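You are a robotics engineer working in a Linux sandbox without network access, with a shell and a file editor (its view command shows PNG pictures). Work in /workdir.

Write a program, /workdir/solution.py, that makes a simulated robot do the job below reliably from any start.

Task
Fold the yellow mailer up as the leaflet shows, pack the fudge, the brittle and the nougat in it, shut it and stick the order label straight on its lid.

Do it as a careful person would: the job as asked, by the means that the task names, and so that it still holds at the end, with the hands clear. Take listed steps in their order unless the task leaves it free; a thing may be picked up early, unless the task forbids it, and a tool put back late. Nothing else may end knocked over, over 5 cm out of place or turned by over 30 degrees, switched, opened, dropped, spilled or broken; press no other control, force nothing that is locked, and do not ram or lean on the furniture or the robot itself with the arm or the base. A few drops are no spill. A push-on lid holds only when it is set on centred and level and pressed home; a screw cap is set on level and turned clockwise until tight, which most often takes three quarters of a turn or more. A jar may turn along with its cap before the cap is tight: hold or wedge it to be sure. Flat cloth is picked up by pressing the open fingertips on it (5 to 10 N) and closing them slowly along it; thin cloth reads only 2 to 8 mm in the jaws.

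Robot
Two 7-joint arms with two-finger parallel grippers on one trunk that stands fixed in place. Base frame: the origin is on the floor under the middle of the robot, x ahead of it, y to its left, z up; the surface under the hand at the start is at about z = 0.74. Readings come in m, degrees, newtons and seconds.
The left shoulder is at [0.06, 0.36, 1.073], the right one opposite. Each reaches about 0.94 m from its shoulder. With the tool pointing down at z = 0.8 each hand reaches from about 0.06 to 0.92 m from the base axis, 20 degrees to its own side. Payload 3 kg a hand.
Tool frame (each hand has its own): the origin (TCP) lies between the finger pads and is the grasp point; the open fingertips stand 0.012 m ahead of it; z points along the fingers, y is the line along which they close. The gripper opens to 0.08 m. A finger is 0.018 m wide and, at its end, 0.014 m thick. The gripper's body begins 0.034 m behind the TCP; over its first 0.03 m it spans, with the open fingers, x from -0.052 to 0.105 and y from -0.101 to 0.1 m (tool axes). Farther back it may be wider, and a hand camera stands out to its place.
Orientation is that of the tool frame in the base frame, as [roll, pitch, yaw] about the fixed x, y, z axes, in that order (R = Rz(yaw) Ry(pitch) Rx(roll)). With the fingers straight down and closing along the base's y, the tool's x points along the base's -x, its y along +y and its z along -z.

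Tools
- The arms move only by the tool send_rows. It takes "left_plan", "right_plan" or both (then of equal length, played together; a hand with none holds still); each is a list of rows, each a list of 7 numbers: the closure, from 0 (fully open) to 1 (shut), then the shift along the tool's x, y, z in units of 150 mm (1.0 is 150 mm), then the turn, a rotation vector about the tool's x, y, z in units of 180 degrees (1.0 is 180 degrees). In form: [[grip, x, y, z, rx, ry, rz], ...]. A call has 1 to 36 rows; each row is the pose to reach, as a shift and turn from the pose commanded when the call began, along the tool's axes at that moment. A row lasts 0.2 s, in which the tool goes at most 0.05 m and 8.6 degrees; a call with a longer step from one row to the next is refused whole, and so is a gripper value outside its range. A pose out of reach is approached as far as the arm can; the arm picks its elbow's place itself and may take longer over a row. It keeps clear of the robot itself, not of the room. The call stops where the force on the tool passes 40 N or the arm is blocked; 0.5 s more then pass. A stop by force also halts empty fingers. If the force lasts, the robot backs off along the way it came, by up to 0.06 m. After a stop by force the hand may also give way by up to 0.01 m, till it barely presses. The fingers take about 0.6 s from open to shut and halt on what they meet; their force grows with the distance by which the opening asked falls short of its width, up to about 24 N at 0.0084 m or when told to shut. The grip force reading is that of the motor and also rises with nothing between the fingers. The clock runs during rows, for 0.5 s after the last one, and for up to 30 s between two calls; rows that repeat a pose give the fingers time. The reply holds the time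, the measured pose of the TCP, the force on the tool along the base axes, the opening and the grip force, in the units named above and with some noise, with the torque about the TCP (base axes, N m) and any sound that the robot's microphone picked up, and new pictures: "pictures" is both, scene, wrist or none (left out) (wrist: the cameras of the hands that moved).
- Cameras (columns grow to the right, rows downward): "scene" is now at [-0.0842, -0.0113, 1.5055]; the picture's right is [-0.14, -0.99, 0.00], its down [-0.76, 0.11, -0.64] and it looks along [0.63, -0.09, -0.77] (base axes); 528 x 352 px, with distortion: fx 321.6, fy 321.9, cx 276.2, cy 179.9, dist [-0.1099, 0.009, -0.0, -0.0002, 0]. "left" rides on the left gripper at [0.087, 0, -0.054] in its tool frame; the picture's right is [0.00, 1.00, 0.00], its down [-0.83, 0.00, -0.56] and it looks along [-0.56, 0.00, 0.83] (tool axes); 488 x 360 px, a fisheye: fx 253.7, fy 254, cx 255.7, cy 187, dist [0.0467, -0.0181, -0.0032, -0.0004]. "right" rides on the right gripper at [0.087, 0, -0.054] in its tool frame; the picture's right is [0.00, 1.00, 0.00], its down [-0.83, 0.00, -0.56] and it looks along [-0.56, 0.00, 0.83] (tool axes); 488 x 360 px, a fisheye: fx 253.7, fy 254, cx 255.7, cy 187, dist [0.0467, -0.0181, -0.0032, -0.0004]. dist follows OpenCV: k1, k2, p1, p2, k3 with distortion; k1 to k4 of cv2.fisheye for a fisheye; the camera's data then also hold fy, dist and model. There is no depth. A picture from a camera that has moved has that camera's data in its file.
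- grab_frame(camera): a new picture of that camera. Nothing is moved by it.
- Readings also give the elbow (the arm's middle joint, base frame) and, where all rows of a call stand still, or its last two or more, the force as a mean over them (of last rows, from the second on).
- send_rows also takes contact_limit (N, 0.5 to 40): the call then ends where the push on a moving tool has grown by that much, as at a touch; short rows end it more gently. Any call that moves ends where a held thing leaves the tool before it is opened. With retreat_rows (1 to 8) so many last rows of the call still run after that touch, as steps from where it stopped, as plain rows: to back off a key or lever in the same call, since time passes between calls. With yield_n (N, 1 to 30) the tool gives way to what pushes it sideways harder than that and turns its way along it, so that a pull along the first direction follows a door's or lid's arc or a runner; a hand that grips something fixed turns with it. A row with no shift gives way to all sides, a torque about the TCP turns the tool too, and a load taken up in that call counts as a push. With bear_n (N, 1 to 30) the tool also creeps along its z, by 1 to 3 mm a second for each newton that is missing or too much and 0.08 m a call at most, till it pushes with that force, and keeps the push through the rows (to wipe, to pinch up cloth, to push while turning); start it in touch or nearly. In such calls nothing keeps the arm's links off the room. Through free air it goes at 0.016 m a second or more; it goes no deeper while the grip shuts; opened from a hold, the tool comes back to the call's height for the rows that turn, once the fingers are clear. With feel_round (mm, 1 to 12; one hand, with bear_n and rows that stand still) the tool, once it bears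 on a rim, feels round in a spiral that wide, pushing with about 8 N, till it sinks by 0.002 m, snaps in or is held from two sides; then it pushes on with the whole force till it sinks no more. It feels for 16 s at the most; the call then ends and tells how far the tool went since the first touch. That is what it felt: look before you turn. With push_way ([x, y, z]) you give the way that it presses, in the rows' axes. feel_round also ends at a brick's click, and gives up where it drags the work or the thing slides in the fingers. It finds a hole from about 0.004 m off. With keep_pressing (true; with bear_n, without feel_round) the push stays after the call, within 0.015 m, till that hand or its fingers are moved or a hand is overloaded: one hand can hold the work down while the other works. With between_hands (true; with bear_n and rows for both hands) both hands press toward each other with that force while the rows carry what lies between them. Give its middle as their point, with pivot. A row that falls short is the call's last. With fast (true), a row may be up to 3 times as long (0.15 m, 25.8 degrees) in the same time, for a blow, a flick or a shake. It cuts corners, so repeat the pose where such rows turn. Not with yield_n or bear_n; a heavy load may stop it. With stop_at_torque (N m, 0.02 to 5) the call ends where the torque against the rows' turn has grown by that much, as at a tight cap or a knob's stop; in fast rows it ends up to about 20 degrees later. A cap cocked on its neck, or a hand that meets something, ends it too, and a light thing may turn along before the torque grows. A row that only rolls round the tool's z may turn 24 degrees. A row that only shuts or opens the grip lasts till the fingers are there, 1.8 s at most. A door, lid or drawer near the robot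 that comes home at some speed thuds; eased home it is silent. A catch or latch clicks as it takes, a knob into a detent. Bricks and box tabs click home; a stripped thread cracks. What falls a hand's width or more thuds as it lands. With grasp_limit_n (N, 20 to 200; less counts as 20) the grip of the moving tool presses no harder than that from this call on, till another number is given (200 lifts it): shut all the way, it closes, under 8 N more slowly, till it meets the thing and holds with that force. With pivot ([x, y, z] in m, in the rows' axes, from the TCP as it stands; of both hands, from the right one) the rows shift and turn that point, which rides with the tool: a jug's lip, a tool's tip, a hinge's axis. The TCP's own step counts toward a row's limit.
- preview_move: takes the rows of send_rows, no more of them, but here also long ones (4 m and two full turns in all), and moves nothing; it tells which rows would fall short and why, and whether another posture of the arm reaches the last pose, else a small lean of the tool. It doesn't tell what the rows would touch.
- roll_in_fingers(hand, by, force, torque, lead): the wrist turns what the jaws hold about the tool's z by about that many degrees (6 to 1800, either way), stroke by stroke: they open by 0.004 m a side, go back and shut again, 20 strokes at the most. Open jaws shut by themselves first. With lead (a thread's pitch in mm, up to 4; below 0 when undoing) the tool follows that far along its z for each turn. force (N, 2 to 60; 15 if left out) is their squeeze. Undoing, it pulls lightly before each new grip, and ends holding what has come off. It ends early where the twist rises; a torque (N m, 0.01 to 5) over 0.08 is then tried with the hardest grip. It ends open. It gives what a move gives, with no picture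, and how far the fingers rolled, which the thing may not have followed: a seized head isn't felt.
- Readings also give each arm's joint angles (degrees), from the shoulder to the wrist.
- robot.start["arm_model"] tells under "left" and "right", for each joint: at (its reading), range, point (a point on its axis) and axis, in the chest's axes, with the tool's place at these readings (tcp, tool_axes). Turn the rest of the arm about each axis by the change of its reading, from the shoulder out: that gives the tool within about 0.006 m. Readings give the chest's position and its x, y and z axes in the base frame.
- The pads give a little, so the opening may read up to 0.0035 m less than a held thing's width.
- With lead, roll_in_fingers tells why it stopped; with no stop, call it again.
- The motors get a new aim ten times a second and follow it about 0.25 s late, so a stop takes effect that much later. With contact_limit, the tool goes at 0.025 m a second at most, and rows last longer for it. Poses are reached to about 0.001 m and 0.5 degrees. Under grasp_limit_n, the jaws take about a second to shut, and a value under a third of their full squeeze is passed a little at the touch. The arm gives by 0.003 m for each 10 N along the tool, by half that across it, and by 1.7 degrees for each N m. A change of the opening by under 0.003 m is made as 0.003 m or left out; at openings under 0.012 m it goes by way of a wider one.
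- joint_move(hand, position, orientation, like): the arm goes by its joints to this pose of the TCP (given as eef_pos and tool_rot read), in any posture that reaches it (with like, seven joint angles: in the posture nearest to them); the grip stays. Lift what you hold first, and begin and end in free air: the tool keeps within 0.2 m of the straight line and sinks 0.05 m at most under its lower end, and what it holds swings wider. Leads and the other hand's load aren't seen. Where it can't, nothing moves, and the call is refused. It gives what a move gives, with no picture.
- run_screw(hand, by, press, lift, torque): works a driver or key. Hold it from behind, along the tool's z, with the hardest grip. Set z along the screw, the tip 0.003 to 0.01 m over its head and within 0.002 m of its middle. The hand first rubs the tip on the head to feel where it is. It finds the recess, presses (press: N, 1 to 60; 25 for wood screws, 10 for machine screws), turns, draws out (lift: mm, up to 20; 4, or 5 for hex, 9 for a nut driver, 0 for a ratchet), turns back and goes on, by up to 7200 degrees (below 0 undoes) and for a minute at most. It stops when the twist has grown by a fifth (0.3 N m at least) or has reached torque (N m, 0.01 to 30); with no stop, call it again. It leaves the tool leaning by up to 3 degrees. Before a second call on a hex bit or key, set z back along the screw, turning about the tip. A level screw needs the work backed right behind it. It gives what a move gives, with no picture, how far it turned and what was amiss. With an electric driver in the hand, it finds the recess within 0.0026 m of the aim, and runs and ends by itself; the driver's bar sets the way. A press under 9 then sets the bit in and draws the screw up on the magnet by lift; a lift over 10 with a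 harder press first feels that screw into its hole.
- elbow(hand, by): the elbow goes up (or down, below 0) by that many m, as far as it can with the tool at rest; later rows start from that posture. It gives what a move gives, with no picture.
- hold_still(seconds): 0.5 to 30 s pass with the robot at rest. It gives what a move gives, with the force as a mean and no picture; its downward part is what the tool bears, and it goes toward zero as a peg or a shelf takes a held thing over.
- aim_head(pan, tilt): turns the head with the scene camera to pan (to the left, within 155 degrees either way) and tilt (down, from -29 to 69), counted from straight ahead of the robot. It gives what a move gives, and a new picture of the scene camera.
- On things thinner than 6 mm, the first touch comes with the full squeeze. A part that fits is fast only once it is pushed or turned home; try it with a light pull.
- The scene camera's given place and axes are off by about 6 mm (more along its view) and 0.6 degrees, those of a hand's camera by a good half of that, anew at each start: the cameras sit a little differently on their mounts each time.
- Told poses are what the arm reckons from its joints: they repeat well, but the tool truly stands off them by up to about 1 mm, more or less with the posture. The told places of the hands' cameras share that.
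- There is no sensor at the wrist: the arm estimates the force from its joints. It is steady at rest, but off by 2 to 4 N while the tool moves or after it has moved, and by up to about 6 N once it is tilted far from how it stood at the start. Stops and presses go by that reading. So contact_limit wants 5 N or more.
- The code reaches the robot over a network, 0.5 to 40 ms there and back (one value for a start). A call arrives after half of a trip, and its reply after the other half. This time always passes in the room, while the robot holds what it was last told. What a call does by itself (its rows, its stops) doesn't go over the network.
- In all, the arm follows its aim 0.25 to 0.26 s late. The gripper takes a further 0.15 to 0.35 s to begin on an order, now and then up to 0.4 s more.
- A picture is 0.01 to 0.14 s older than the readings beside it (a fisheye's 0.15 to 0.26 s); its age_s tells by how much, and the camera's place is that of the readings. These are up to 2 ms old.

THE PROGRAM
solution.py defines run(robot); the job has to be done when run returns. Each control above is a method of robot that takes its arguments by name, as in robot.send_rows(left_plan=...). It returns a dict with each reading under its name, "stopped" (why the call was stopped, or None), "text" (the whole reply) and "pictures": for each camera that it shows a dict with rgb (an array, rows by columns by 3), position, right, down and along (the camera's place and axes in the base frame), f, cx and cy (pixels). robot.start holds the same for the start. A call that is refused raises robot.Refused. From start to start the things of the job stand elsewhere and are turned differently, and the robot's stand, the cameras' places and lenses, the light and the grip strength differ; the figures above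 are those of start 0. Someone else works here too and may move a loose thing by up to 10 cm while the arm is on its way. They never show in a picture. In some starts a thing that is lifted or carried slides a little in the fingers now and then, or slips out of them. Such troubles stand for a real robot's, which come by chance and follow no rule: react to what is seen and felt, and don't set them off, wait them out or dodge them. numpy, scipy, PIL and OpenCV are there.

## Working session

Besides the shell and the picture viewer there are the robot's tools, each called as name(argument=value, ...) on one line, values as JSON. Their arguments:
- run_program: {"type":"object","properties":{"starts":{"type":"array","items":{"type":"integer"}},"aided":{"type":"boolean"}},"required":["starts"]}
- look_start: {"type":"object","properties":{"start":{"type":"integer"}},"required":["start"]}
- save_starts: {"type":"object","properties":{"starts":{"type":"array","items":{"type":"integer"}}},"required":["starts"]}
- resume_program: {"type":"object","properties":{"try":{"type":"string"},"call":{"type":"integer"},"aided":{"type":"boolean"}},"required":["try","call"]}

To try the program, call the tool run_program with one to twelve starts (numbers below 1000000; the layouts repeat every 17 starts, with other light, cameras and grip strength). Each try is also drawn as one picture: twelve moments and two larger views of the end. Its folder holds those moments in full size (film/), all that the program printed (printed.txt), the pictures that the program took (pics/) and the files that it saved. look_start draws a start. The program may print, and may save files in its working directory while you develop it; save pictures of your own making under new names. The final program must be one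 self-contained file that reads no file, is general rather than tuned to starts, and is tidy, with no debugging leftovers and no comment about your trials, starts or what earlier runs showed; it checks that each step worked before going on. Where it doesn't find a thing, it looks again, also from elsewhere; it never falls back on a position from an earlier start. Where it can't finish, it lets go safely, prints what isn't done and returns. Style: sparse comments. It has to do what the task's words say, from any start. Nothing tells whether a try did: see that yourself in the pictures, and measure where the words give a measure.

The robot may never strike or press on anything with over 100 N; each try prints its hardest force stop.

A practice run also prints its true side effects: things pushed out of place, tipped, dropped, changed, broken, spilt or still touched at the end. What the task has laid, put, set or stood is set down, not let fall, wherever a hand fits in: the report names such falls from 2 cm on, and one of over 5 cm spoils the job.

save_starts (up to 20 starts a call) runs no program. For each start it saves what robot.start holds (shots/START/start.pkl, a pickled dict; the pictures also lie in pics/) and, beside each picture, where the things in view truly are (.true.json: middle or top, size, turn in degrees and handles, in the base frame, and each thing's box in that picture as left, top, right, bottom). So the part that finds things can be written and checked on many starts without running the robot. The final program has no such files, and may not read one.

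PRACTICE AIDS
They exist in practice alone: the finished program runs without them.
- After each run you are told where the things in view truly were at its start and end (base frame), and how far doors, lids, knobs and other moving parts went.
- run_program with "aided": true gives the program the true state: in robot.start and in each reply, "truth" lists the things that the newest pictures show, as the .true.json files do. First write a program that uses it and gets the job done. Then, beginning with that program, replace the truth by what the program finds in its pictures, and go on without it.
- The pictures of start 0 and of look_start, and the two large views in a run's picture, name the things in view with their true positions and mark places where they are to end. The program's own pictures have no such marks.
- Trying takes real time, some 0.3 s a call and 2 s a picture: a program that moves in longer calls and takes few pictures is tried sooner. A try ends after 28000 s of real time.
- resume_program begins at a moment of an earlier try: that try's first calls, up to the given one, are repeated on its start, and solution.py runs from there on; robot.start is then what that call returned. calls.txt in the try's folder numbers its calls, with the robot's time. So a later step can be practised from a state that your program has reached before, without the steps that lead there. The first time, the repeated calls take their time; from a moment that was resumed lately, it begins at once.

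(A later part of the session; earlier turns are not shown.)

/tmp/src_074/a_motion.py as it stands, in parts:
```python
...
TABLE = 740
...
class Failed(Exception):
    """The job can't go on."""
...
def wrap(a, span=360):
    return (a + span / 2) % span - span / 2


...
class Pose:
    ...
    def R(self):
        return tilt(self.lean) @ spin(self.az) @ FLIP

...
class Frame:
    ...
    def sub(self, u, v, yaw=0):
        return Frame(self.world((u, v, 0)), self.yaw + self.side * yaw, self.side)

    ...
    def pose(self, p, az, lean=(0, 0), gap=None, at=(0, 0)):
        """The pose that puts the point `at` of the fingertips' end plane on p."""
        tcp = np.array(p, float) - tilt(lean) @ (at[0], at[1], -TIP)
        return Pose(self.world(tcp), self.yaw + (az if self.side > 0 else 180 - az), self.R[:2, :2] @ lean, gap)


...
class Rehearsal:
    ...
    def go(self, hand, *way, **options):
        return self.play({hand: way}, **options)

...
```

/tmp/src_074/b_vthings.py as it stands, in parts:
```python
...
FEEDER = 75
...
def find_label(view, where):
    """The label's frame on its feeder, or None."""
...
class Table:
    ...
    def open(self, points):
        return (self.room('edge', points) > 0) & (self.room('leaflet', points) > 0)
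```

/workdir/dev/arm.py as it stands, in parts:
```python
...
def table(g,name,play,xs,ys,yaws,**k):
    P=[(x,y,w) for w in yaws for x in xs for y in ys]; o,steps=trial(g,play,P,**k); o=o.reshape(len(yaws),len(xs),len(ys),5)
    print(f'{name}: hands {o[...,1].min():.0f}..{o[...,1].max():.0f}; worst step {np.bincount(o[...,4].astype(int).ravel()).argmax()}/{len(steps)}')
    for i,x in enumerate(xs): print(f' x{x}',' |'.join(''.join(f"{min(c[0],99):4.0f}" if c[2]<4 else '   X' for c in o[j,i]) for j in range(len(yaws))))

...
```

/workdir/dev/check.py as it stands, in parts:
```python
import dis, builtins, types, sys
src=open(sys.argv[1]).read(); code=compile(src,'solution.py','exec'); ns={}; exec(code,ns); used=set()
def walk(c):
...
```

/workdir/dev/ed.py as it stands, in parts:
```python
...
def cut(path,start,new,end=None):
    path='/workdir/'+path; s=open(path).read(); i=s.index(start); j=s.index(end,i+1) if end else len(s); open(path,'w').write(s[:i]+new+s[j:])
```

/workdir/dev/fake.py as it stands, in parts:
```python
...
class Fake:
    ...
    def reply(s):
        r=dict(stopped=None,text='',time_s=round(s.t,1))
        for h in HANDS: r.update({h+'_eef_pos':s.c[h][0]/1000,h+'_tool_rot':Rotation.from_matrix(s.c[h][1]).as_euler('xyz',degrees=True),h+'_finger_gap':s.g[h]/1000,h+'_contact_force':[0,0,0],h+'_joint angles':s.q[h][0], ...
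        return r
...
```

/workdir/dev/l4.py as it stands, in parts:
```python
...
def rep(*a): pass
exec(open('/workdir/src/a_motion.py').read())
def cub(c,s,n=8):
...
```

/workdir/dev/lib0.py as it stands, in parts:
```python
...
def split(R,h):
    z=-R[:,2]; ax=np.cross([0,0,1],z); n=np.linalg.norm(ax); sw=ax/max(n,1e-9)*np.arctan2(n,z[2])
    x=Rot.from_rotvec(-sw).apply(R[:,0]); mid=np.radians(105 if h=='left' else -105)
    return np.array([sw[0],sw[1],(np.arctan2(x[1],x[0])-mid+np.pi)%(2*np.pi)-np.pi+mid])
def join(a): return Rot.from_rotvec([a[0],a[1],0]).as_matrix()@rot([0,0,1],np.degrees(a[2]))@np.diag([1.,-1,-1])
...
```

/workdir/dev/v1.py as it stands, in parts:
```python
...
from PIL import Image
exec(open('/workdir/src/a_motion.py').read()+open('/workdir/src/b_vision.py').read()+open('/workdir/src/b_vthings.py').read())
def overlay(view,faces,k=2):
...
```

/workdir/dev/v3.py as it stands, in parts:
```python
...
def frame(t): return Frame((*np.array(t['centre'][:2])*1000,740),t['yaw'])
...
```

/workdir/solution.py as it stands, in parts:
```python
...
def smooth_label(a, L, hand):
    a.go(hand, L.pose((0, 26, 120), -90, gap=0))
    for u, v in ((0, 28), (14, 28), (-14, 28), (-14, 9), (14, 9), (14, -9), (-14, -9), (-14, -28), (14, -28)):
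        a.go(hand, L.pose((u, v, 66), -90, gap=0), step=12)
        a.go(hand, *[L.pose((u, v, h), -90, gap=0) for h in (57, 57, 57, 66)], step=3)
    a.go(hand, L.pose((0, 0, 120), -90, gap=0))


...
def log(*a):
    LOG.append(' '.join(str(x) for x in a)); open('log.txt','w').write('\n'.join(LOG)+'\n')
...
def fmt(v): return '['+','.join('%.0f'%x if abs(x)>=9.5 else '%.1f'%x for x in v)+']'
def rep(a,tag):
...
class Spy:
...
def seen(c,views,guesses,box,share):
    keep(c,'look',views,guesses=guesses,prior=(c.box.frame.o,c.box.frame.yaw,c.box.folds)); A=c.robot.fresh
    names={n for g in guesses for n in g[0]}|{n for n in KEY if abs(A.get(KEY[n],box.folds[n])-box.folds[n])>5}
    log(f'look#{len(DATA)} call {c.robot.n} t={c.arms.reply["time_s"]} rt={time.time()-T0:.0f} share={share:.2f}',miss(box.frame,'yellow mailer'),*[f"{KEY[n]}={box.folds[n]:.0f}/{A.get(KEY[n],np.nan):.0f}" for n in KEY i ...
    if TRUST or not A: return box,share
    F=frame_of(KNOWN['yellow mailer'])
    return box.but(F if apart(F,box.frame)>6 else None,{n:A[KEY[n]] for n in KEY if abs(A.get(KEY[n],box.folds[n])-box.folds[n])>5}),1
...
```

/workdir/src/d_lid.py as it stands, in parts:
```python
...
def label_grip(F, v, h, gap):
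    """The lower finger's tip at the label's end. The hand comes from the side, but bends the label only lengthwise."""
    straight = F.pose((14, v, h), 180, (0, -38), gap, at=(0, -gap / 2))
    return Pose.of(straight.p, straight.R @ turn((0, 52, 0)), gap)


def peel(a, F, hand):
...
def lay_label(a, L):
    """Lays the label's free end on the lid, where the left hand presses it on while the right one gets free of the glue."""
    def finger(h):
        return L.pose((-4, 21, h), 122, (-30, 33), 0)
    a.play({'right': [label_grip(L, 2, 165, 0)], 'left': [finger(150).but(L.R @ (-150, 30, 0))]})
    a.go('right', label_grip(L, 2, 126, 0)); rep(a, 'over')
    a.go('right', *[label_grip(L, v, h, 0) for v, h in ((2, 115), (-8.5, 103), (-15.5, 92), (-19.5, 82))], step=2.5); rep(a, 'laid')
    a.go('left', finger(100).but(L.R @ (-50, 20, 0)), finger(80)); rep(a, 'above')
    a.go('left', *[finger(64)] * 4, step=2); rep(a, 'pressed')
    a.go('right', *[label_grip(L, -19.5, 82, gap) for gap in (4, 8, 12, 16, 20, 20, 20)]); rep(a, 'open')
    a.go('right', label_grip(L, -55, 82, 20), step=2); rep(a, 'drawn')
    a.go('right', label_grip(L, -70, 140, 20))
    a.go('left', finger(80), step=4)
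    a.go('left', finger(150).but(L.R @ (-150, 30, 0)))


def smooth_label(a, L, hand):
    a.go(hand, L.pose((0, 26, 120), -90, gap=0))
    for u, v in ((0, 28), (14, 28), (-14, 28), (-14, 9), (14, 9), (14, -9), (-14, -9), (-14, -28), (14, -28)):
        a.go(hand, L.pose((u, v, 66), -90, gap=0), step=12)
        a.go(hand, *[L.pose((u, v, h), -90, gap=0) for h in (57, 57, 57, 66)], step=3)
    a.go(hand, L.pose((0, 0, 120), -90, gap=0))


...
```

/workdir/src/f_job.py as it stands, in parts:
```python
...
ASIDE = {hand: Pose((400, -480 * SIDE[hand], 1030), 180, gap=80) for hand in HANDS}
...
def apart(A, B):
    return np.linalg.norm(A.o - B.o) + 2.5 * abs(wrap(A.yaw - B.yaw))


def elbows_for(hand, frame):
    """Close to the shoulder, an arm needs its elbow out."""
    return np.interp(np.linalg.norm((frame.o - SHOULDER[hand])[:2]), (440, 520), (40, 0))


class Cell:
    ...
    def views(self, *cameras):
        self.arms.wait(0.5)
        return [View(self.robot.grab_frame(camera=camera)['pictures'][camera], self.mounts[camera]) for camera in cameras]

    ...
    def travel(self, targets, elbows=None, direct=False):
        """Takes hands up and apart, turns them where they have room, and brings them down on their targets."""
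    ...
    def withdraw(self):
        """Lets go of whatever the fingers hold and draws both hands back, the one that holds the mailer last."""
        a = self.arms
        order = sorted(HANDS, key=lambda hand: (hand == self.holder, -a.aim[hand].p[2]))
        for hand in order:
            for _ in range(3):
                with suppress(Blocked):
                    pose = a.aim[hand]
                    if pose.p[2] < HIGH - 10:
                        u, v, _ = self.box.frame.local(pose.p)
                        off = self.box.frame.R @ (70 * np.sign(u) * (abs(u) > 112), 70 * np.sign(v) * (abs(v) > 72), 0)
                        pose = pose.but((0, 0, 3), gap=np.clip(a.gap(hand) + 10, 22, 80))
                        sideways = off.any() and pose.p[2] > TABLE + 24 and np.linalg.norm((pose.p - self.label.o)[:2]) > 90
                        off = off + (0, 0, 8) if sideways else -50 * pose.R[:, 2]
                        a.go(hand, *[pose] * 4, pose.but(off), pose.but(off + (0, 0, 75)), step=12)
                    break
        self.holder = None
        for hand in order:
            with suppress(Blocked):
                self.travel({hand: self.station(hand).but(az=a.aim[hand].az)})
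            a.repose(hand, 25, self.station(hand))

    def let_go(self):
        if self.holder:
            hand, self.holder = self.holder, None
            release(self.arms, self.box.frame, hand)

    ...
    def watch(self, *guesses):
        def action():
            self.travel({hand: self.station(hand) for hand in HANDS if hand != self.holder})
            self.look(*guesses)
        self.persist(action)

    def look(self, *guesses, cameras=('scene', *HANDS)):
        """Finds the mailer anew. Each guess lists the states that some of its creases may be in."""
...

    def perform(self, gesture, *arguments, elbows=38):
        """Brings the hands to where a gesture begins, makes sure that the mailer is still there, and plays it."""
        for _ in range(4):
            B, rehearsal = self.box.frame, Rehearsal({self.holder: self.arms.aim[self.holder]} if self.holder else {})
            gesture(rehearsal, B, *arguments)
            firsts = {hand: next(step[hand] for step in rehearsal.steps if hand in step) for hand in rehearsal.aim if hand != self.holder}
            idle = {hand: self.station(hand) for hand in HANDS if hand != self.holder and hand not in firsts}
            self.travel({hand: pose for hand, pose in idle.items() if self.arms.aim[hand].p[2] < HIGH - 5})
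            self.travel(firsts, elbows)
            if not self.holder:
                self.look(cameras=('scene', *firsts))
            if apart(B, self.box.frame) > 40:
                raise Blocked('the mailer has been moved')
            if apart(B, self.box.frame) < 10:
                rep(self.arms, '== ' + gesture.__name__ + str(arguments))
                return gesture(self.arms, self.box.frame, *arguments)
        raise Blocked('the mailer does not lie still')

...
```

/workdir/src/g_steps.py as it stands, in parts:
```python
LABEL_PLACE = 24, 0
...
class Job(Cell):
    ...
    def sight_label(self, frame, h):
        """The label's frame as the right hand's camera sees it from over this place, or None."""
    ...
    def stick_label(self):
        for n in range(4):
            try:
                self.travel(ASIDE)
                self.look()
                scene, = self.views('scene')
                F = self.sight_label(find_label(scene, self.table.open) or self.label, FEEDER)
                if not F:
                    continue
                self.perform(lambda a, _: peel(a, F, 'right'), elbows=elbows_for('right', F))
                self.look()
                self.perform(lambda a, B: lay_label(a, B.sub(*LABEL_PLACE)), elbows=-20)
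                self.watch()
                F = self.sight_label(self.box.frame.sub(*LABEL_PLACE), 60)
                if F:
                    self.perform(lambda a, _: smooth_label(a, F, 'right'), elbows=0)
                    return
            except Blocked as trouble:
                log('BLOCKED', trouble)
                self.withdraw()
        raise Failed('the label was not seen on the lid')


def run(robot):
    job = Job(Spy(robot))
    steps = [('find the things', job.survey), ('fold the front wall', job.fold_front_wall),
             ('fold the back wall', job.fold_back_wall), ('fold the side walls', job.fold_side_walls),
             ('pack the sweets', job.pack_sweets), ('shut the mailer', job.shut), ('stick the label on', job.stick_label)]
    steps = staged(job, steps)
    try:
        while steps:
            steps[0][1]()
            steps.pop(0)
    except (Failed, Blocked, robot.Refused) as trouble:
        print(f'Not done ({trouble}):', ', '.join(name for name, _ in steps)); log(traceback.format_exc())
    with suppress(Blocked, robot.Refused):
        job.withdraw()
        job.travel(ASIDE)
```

```bash
cd /workdir; python - <<'E'
import re
exec(open('dev/ed.py').read())
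sub('src/f_job.py',
 ("""                        sideways = off.any() and pose.p[2] > TABLE + 24 and np.linalg.norm((pose.p - self.label.o)[:2]) > 90
                        off = off + (0, 0, 8) if sideways else -50 * pose.R[:, 2]
""","""                        at_feeder = self.label and np.linalg.norm((pose.p - self.label.o)[:2]) < 90
                        off = off + (0, 0, 8) if off.any() and pose.p[2] > TABLE + 24 and not at_feeder else -50 * pose.R[:, 2]
"""),
 ("""    def let_go(self):""","""    def recover(self, trouble):
        print(f'Trying again at {self.arms.reply["time_s"]:.0f} s:', re.split(r';| \\(the', str(trouble))[0]); log('BLOCKED', trouble)
        self.withdraw()

    def let_go(self):"""))
for f in ('src/f_job.py','src/g_steps.py'):
    s=open(f).read()
    s,n=re.subn(r"log\('BLOCKED', trouble\)\n +self\.withdraw\(\)\n(?!\n    def let_go)",'self.recover(trouble)\n',s); print(f,n)
    open(f,'w').write(s)
sub('src/g_steps.py',
 ("""        for n in range(4):
            try:
                self.travel(ASIDE)""","""        for _ in range(4):
            try:
                self.travel(ASIDE)"""),
 ("""smooth_label(a, F, 'right'), elbows=0)
                    return
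""","""smooth_label(a, F, 'right'), elbows=0)
                    if abs(wrap(F.yaw - self.box.frame.yaw, 180)) > 5:
                        raise Failed('the label is on the lid, but askew')
                    return
"""))
E
grep -n "recover\|withdraw" src/*.py; sed -n '/def stick_label/,$p' src/g_steps.py
cat > dev/final.py <<'E'
import re,glob
s=''.join(open(f).read() for f in ['src/a_motion.py','src/b_vision.py','src/b_vthings.py']+sorted(glob.glob('src/[c-z]_*.py')))
s=re.sub(r'; (rep|log)\(.*\)$','',s,flags=re.M)
s=re.sub(r'^ +(rep|log|surveyed|sighted|planned|packed|labelled)\(.*\)\n','',s,flags=re.M)
s=re.sub(r'^ +(box, share = seen|steps = staged)\(.*\)\n','',s,flags=re.M)
s=s.replace('Job(Spy(robot))','Job(robot)')
s=re.sub(r'\n{4,}','\n\n\n',s).rstrip('\n')+'\n'
for w in ('rep(','log(','Spy','traceback','fmt(','seen(','staged','KNOWN','truth'): assert w not in s,w
open('solution.py','w').write(s)
E
cat > mkfinal <<'E'
#!/bin/bash
cd /workdir; python dev/final.py && python dev/check.py solution.py x
E
chmod +x mkfinal; ./mk; cat fk; (R=074 timeout 280 ./fk 38 18 2>&1 | tail -30 | cut -c1-200)
```

```text
src/f_job.py 1
src/g_steps.py 4
src/f_job.py:72:    def withdraw(self):
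src/f_job.py:94:    def recover(self, trouble):
src/f_job.py:96:        self.withdraw()
src/f_job.py:109:                self.recover(trouble)
src/g_steps.py:65:                self.recover(trouble)
src/g_steps.py:138:                self.recover(trouble)
src/g_steps.py:158:                self.recover(trouble)
src/g_steps.py:226:                self.recover(trouble)
src/g_steps.py:243:        job.withdraw()
    def stick_label(self):
        for _ in range(4):
            try:
                self.travel(ASIDE)
                self.look()
                scene, = self.views('scene')
                F = self.sight_label(find_label(scene, self.table.open) or self.label, FEEDER)
                if not F:
                    continue
                self.perform(lambda a, _: peel(a, F, 'right'), elbows=elbows_for('right', F))
                self.look()
                self.perform(lambda a, B: lay_label(a, B.sub(*LABEL_PLACE)), elbows=-20)
                self.watch()
                F = self.sight_label(self.box.frame.sub(*LABEL_PLACE), 60)
                if F:
                    self.perform(lambda a, _: smooth_label(a, F, 'right'), elbows=0)
                    if abs(wrap(F.yaw - self.box.frame.yaw, 180)) > 5:
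                        raise Failed('the label is on the lid, but askew')
                    return
            except Blocked as trouble:
                self.recover(trouble)
        raise Failed('the label was not seen on the lid')


def run(robot):
    job = Job(Spy(robot))
    steps = [('find the things', job.survey), ('fold the front wall', job.fold_front_wall),
             ('fold the back wall', job.fold_back_wall), ('fold the side walls', job.fold_side_walls),
             ('pack the sweets', job.pack_sweets), ('shut the mailer', job.shut), ('stick the label on', job.stick_label)]
    steps = staged(job, steps)
    try:
        while steps:
            steps[0][1]()
            steps.pop(0)
    except (Failed, Blocked, robot.Refused) as trouble:
        print(f'Not done ({trouble}):', ', '.join(name for name, _ in steps)); log(traceback.format_exc())
    with suppress(Blocked, robot.Refused):
        job.withdraw()
        job.travel(ASIDE)
#!/bin/bash
cd /workdir; R=${R:-061}; f(){ for s in "$@"; do echo "== $s: $(python dev/fake.py /workdir/runs/${R}_start$s/cell0.pkl 2>&1 | sed -E 's/rt=[0-9]+ //; s/ now [0-9.]+//; s/plan //; s/None //g; s/\(.(left|right)., -?1\) //' | awk '/^  !/{printf "\n%s",$0;next}{printf "%s ",$0}')"; done; }
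a=("$@"); n=$(( ($#+1)/2 )); f ${a[@]:0:n} > /tmp/f1 & f ${a[@]:n} > /tmp/f2; wait; cat /tmp/f1 /tmp/f2
== 38: 15 [585,94,168] right 0.0 n 17 [540,34,-96] 0.3 n 2 [540,19,-90] 0.3 f b n  time 955 joint moves 34 
== 18: 12 [543,84,-164] right 0.0 f b 14 [543,69,-86] 0.6 f f b n  time 935 joint moves 31 
```

```bash
cd /workdir; python - <<'E'
exec(open('dev/ed.py').read())
cut('src/g_steps.py','    def stick_label(self):','''    def fetch_label(self):
        """Peels the label off its feeder. Tells whether it was there."""
        self.travel(ASIDE)
        self.look()
        scene, = self.views('scene')
        F = self.sight_label(find_label(scene, self.table.open) or self.label, FEEDER)
        if F:
            self.label = F
            self.perform(lambda a, _: peel(a, F, 'right'), elbows=elbows_for('right', F))
        return bool(F)

    def stick_label(self):
        laid = False
        for _ in range(6):
            try:
                if laid:
                    self.watch()
                    F = self.sight_label(self.box.frame.sub(*LABEL_PLACE), 60)
                    if F:
                        self.perform(lambda a, _: smooth_label(a, F, 'right'), elbows=0)
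                        if abs(wrap(F.yaw - self.box.frame.yaw, 180)) > 5:
                            raise Failed('the label is on the lid, but askew')
                        return
                if self.fetch_label():
                    laid = True
                    self.look()
                    self.perform(lambda a, B: lay_label(a, B.sub(*LABEL_PLACE)), elbows=-20, follow=250)
            except Blocked as trouble:
                self.recover(trouble)
        raise Failed('the label was not seen on the lid')


''','def run(robot):')
sub('src/f_job.py',
 ("def perform(self, gesture, *arguments, elbows=38):","def perform(self, gesture, *arguments, elbows=38, follow=40):"),
 ("if apart(B, self.box.frame) > 40:","if apart(B, self.box.frame) > follow:"))
sub('src/d_lid.py',
 ("(-19.5, 82))], step=2.5); rep","(-19.5, 82))], step=2.5, patience=2); rep"),
 ("a.go('left', *[finger(64)] * 4, step=2); rep","a.go('left', *[finger(64)] * 4, step=2, patience=2); rep"),
 ("for gap in (4, 8, 12, 16, 20, 20, 20)]); rep","for gap in (4, 8, 12, 16, 20, 20, 20)], patience=2); rep"),
 ("a.go('right', label_grip(L, -55, 82, 20), step=2); rep","a.go('right', label_grip(L, -55, 82, 20), step=2, patience=2); rep"),
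 ("for h in (57, 57, 57, 66)], step=3)","for h in (57, 57, 57, 66)], step=3, patience=2)"))
E
sed -n '/def sight_label/,/^def run/p' src/g_steps.py; cat dev/fake.py; ./mk; (R=074 timeout 280 ./fk 38 18 2>&1 | tail -30 | cut -c1-200)
```

```text
    def sight_label(self, frame, h):
        """The label's frame as the right hand's camera sees it from over this place, or None."""
        for _ in range(2):
            self.travel({'right': frame.pose((0, 40, h + 60), -90, gap=80)}, elbows_for('right', frame))
            view, = self.views('right')
            found, share = fit_label(view, frame, h)
            labelled(self, view, found, share)
            if share > 0.6:
                return found
            frame = found

    def fetch_label(self):
        """Peels the label off its feeder. Tells whether it was there."""
        self.travel(ASIDE)
        self.look()
        scene, = self.views('scene')
        F = self.sight_label(find_label(scene, self.table.open) or self.label, FEEDER)
        if F:
            self.label = F
            self.perform(lambda a, _: peel(a, F, 'right'), elbows=elbows_for('right', F))
        return bool(F)

    def stick_label(self):
        laid = False
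        for _ in range(6):
            try:
                if laid:
                    self.watch()
                    F = self.sight_label(self.box.frame.sub(*LABEL_PLACE), 60)
                    if F:
                        self.perform(lambda a, _: smooth_label(a, F, 'right'), elbows=0)
                        if abs(wrap(F.yaw - self.box.frame.yaw, 180)) > 5:
                            raise Failed('the label is on the lid, but askew')
                        return
                if self.fetch_label():
                    laid = True
                    self.look()
                    self.perform(lambda a, B: lay_label(a, B.sub(*LABEL_PLACE)), elbows=-20, follow=250)
            except Blocked as trouble:
                self.recover(trouble)
        raise Failed('the label was not seen on the lid')


def run(robot):
"""Runs solution.py against a kinematic stand-in, with the looks answered from what each gesture should do."""
import sys,os,glob,pickle,time; sys.path.insert(0,'/workdir/dev'); import ik as K
os.makedirs('/tmp/fake',exist_ok=True); os.chdir('/tmp/fake')
exec(open('/workdir/solution.py').read())
S0=pickle.load(open('/workdir/shots/0/start.pkl','rb')); TAG=['']; WORST={}
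import arm as M
class Fake:
    class Refused(Exception): pass
    def __init__(s):
        s.q={h:np.array([K.AM[h]['at']],float) for h in HANDS}; s.c={h:[x[0] for x in M.bfk(h,s.q[h])[:2]] for h in HANDS}; s.t=0; s.g={h:80 for h in HANDS}; s.start=s.reply(); s.jm=0
    def reply(s):
        r=dict(stopped=None,text='',time_s=round(s.t,1))
        for h in HANDS: r.update({h+'_eef_pos':s.c[h][0]/1000,h+'_tool_rot':Rotation.from_matrix(s.c[h][1]).as_euler('xyz',degrees=True),h+'_finger_gap':s.g[h]/1000,h+'_contact_force':[0,0,0],h+'_joint angles':s.q[h][0],h+'_grip_force':9})
        return r
    def joint_move(s,hand,position,orientation,like):
        p=1000*np.array(position); R=Rotation.from_euler('xyz',orientation,degrees=True).as_matrix(); q=np.array([like]); q[:,[0,2]]+=.13*(s.q[hand]-q)[:,[0,2]]
        s.q[hand],e=M.bik(hand,q,p[None],R[None],12); s.c[hand]=[p,R]; s.t+=2.8; s.jm+=1; return s.reply()
    def hold_still(s,seconds): s.t+=seconds; return s.reply()
    def send_rows(s,left_plan=None,right_plan=None,fast=False,**k):
        P={h:p for h,p in (('left',left_plan),('right',right_plan)) if p}; n=len(list(P.values())[0]); assert 1<=n<=36 and all(len(p)==n for p in P.values()); base=dict(s.c); m=3 if fast else 1
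        for i in range(n):
            w=WORST.setdefault(TAG[0],[0,0,999,999,None])
            for h in P:
                r=np.array(P[h][i]); p=base[h][0]+base[h][1]@r[1:4]*150; R=base[h][1]@turn(r[4:]*180); p0,R0=s.c[h]; d=Rotation.from_matrix(R0.T@R).as_rotvec(degrees=True)
                assert np.linalg.norm(p-p0)<50*m and np.linalg.norm(d)<8.6*m,TAG
                N=int(max(1,np.ceil(np.linalg.norm(p-p0)/20),np.ceil(np.linalg.norm(d)/5)))
                for t in np.arange(1,N+1)/N:
                    old=s.q[h]; s.q[h],e=M.bik(h,old,(p0+t*(p-p0))[None],(R0@turn(t*d))[None],2); w[1]=max(w[1],abs(old-s.q[h]).max())
                s.c[h]=[p,R]; s.g[h]=80*(1-r[0])
                if e[0]>w[0]: w[0]=e[0]; w[4]=h[0]+fmt(s.q[h][0])+fmt(p) if e[0]>4 else w[4]
            l,hh=M.clearance(s.q,s.g); M.TR.clear(); w[2]=min(w[2],l[0]); w[3]=min(w[3],hh[0])
        s.t+=.2*n+.5; return s.reply()
def rep(a,tag):
    if tag.startswith('=='): TAG[0]=tag[3:].split('(')[0]+' %d'%len(WORST)
def log(*a):
    if str(a[0]).startswith(('plan','Trace','BLOCK')): print(*a)
def survey(c):
    restore(c,{'folds':{},'mounts':{},**pickle.load(open(sys.argv[1],'rb'))}); c.travel(ASIDE,direct=True)
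def perform(c,g,*k,**o):
    TAG[0]='to %s %d'%(g.__name__,len(WORST)); real(c,g,*k,**o); n=g.__name__; c.arms.clicks+=2*n.endswith('_side'); f=c.box.folds; s=k[0] if k else 0
    c.box=c.box.but(folds={'crack_front':{'front':90},'crack_back':{'back':28,'lid':8},'fold_back':{'back':88},'back_ear':{('back ear',s):72,**({'back':80} if s==1 else {})},'front_ear':{('front ear',s):83},'lean_lid':{'lid':-2},
        'first_side':{**strip(s,90,90,90),'back':90},'second_side':strip(s,90,90,90),'squeeze_wing':{('wing',s):91},'bend_flap':{'flap':61,'lid':-14},'shut_lid':{'lid':91,'flap':88}}.get(n,{}))
real=Cell.perform; Cell.perform=perform; Cell.survey=survey; Cell.look=lambda c,*a,**k:None; Cell.views=lambda c,*k:[None]*len(k); Arms.holds=lambda *a:None
Cell.note_sweets=lambda *a:None; Cell.locate=lambda *a:None; keep=lambda *a,**k:None; find_label=lambda *a:None; fit_label=lambda v,f,h:(f,1); count_packed=lambda *a:9
real_take=Cell.take
def take(c,name):
    global find_sweet; find_sweet=lambda *a:c.sweets[name]; TAG[0]='take %s %d'%(name,len(WORST)); print(name[0],end=' '); return real_take(c,name)
Cell.take=take
R=Fake(); run(R); print('\ntime',round(R.t),'joint moves',R.jm)
for k,(e,m,d,hh,q) in WORST.items():
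    if e>9 or m>22 or d<22 or hh<0: print(f'  ! {k}: err {e:.0f} step {m:.0f} links {d:.0f} hands {hh:.0f}',q or '')
== 38: 15 [585,94,168] right 0.0 n 17 [540,34,-96] 0.3 n 2 [540,19,-90] 0.3 f b n  time 955 joint moves 34 
== 18: 12 [543,84,-164] right 0.0 f b 14 [543,69,-86] 0.6 f f b n  time 935 joint moves 31 
```

```bash
cd /workdir; ./mk; cp solution.py /tmp/debug_build.py; ./mkfinal; wc solution.py; diff <(sed -E 's/; (rep|log)\(.*\)$//' /tmp/debug_build.py) solution.py | grep '^[<>]' | head -24 | cut -c1-150; grep -n '#' solution.py; awk 'length>140' solution.py; python -m pyflakes solution.py 2>&1 | head; tail -18 solution.py
# smoke test of the stripped file against the stand-in
cp solution.py /tmp/final_candidate.py; cat /tmp/final_candidate.py dev/dbg.py > solution.py; R=074 timeout 280 ./fk 30 44; cp /tmp/final_candidate.py solution.py; rm -rf /tmp/src_075; cp -r src /tmp/src_075
```

```text
unused: ['run']
 1684  9916 78636 solution.py
<                 rep(self, 'STOP ' + stopped + ' off %.0f' % off)
<         box, share = seen(self, views, guesses, box, share)
<                 rep(self.arms, '== ' + gesture.__name__ + str(arguments))
<             surveyed(self, views, share)
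<             sighted(self, name, view, found)
<             planned(self, hold, frames, ends, min(costs(self.box.frame).values()))
<             packed(self, name)
<             labelled(self, view, found, share)
<     job = Job(Spy(robot))
>     job = Job(robot)
<     steps = staged(job, steps)
< 
< import pickle, time, traceback
< CAP=1250; LOG=[]; KNOWN={}; DATA=[]; T0=time.time(); TRUST=True
< def log(*a):
<     LOG.append(' '.join(str(x) for x in a)); open('log.txt','w').write('\n'.join(LOG)+'\n')
< def short(n): return ''.join(w[0] for w in n[14:].split())
< KEY={'front':'fw','back':'bw','lid':'l','flap':'tf'}
< for s_,n_ in ((1,'r'),(-1,'l')): KEY.update({(k_,s_):n_+v_ for k_,v_ in (('front ear','fe'),('back ear','be'),('wing','lw'),('outer','ow'),('top','w
< def note(r):
<     for t in r.get('truth') or []: KNOWN[t['name']]=t
< def angs(r): return {short(t['name']):t['now'] for t in r.get('truth') or [] if 'now' in t}
< def frame_of(t): return Frame((t['centre'][0]*1000,t['centre'][1]*1000,740),t['yaw'])
< def fmt(v): return '['+','.join('%.0f'%x if abs(x)>=9.5 else '%.1f'%x for x in v)+']'
python3.13: No module named pyflakes
                self.recover(trouble)
        raise Failed('the label was not seen on the lid')


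def run(robot):
    job = Job(robot)
    steps = [('find the things', job.survey), ('fold the front wall', job.fold_front_wall),
             ('fold the back wall', job.fold_back_wall), ('fold the side walls', job.fold_side_walls),
             ('pack the sweets', job.pack_sweets), ('shut the mailer', job.shut), ('stick the label on', job.stick_label)]
    try:
        while steps:
            steps[0][1]()
            steps.pop(0)
    except (Failed, Blocked, robot.Refused) as trouble:
        print(f'Not done ({trouble}):', ', '.join(name for name, _ in steps))
    with suppress(Blocked, robot.Refused):
        job.withdraw()
        job.travel(ASIDE)
== 30: n f b n  time 948 joint moves 37 
  ! take fudge 19: err 40 step 18 links 109 hands 96 l[-8.8,-16,15,174,13,19,34][342,351,852]
  ! to <lambda> 31: err 3 step 12 links 19 hands 22 
== 44: b f n b f b n  time 984 joint moves 34 
```

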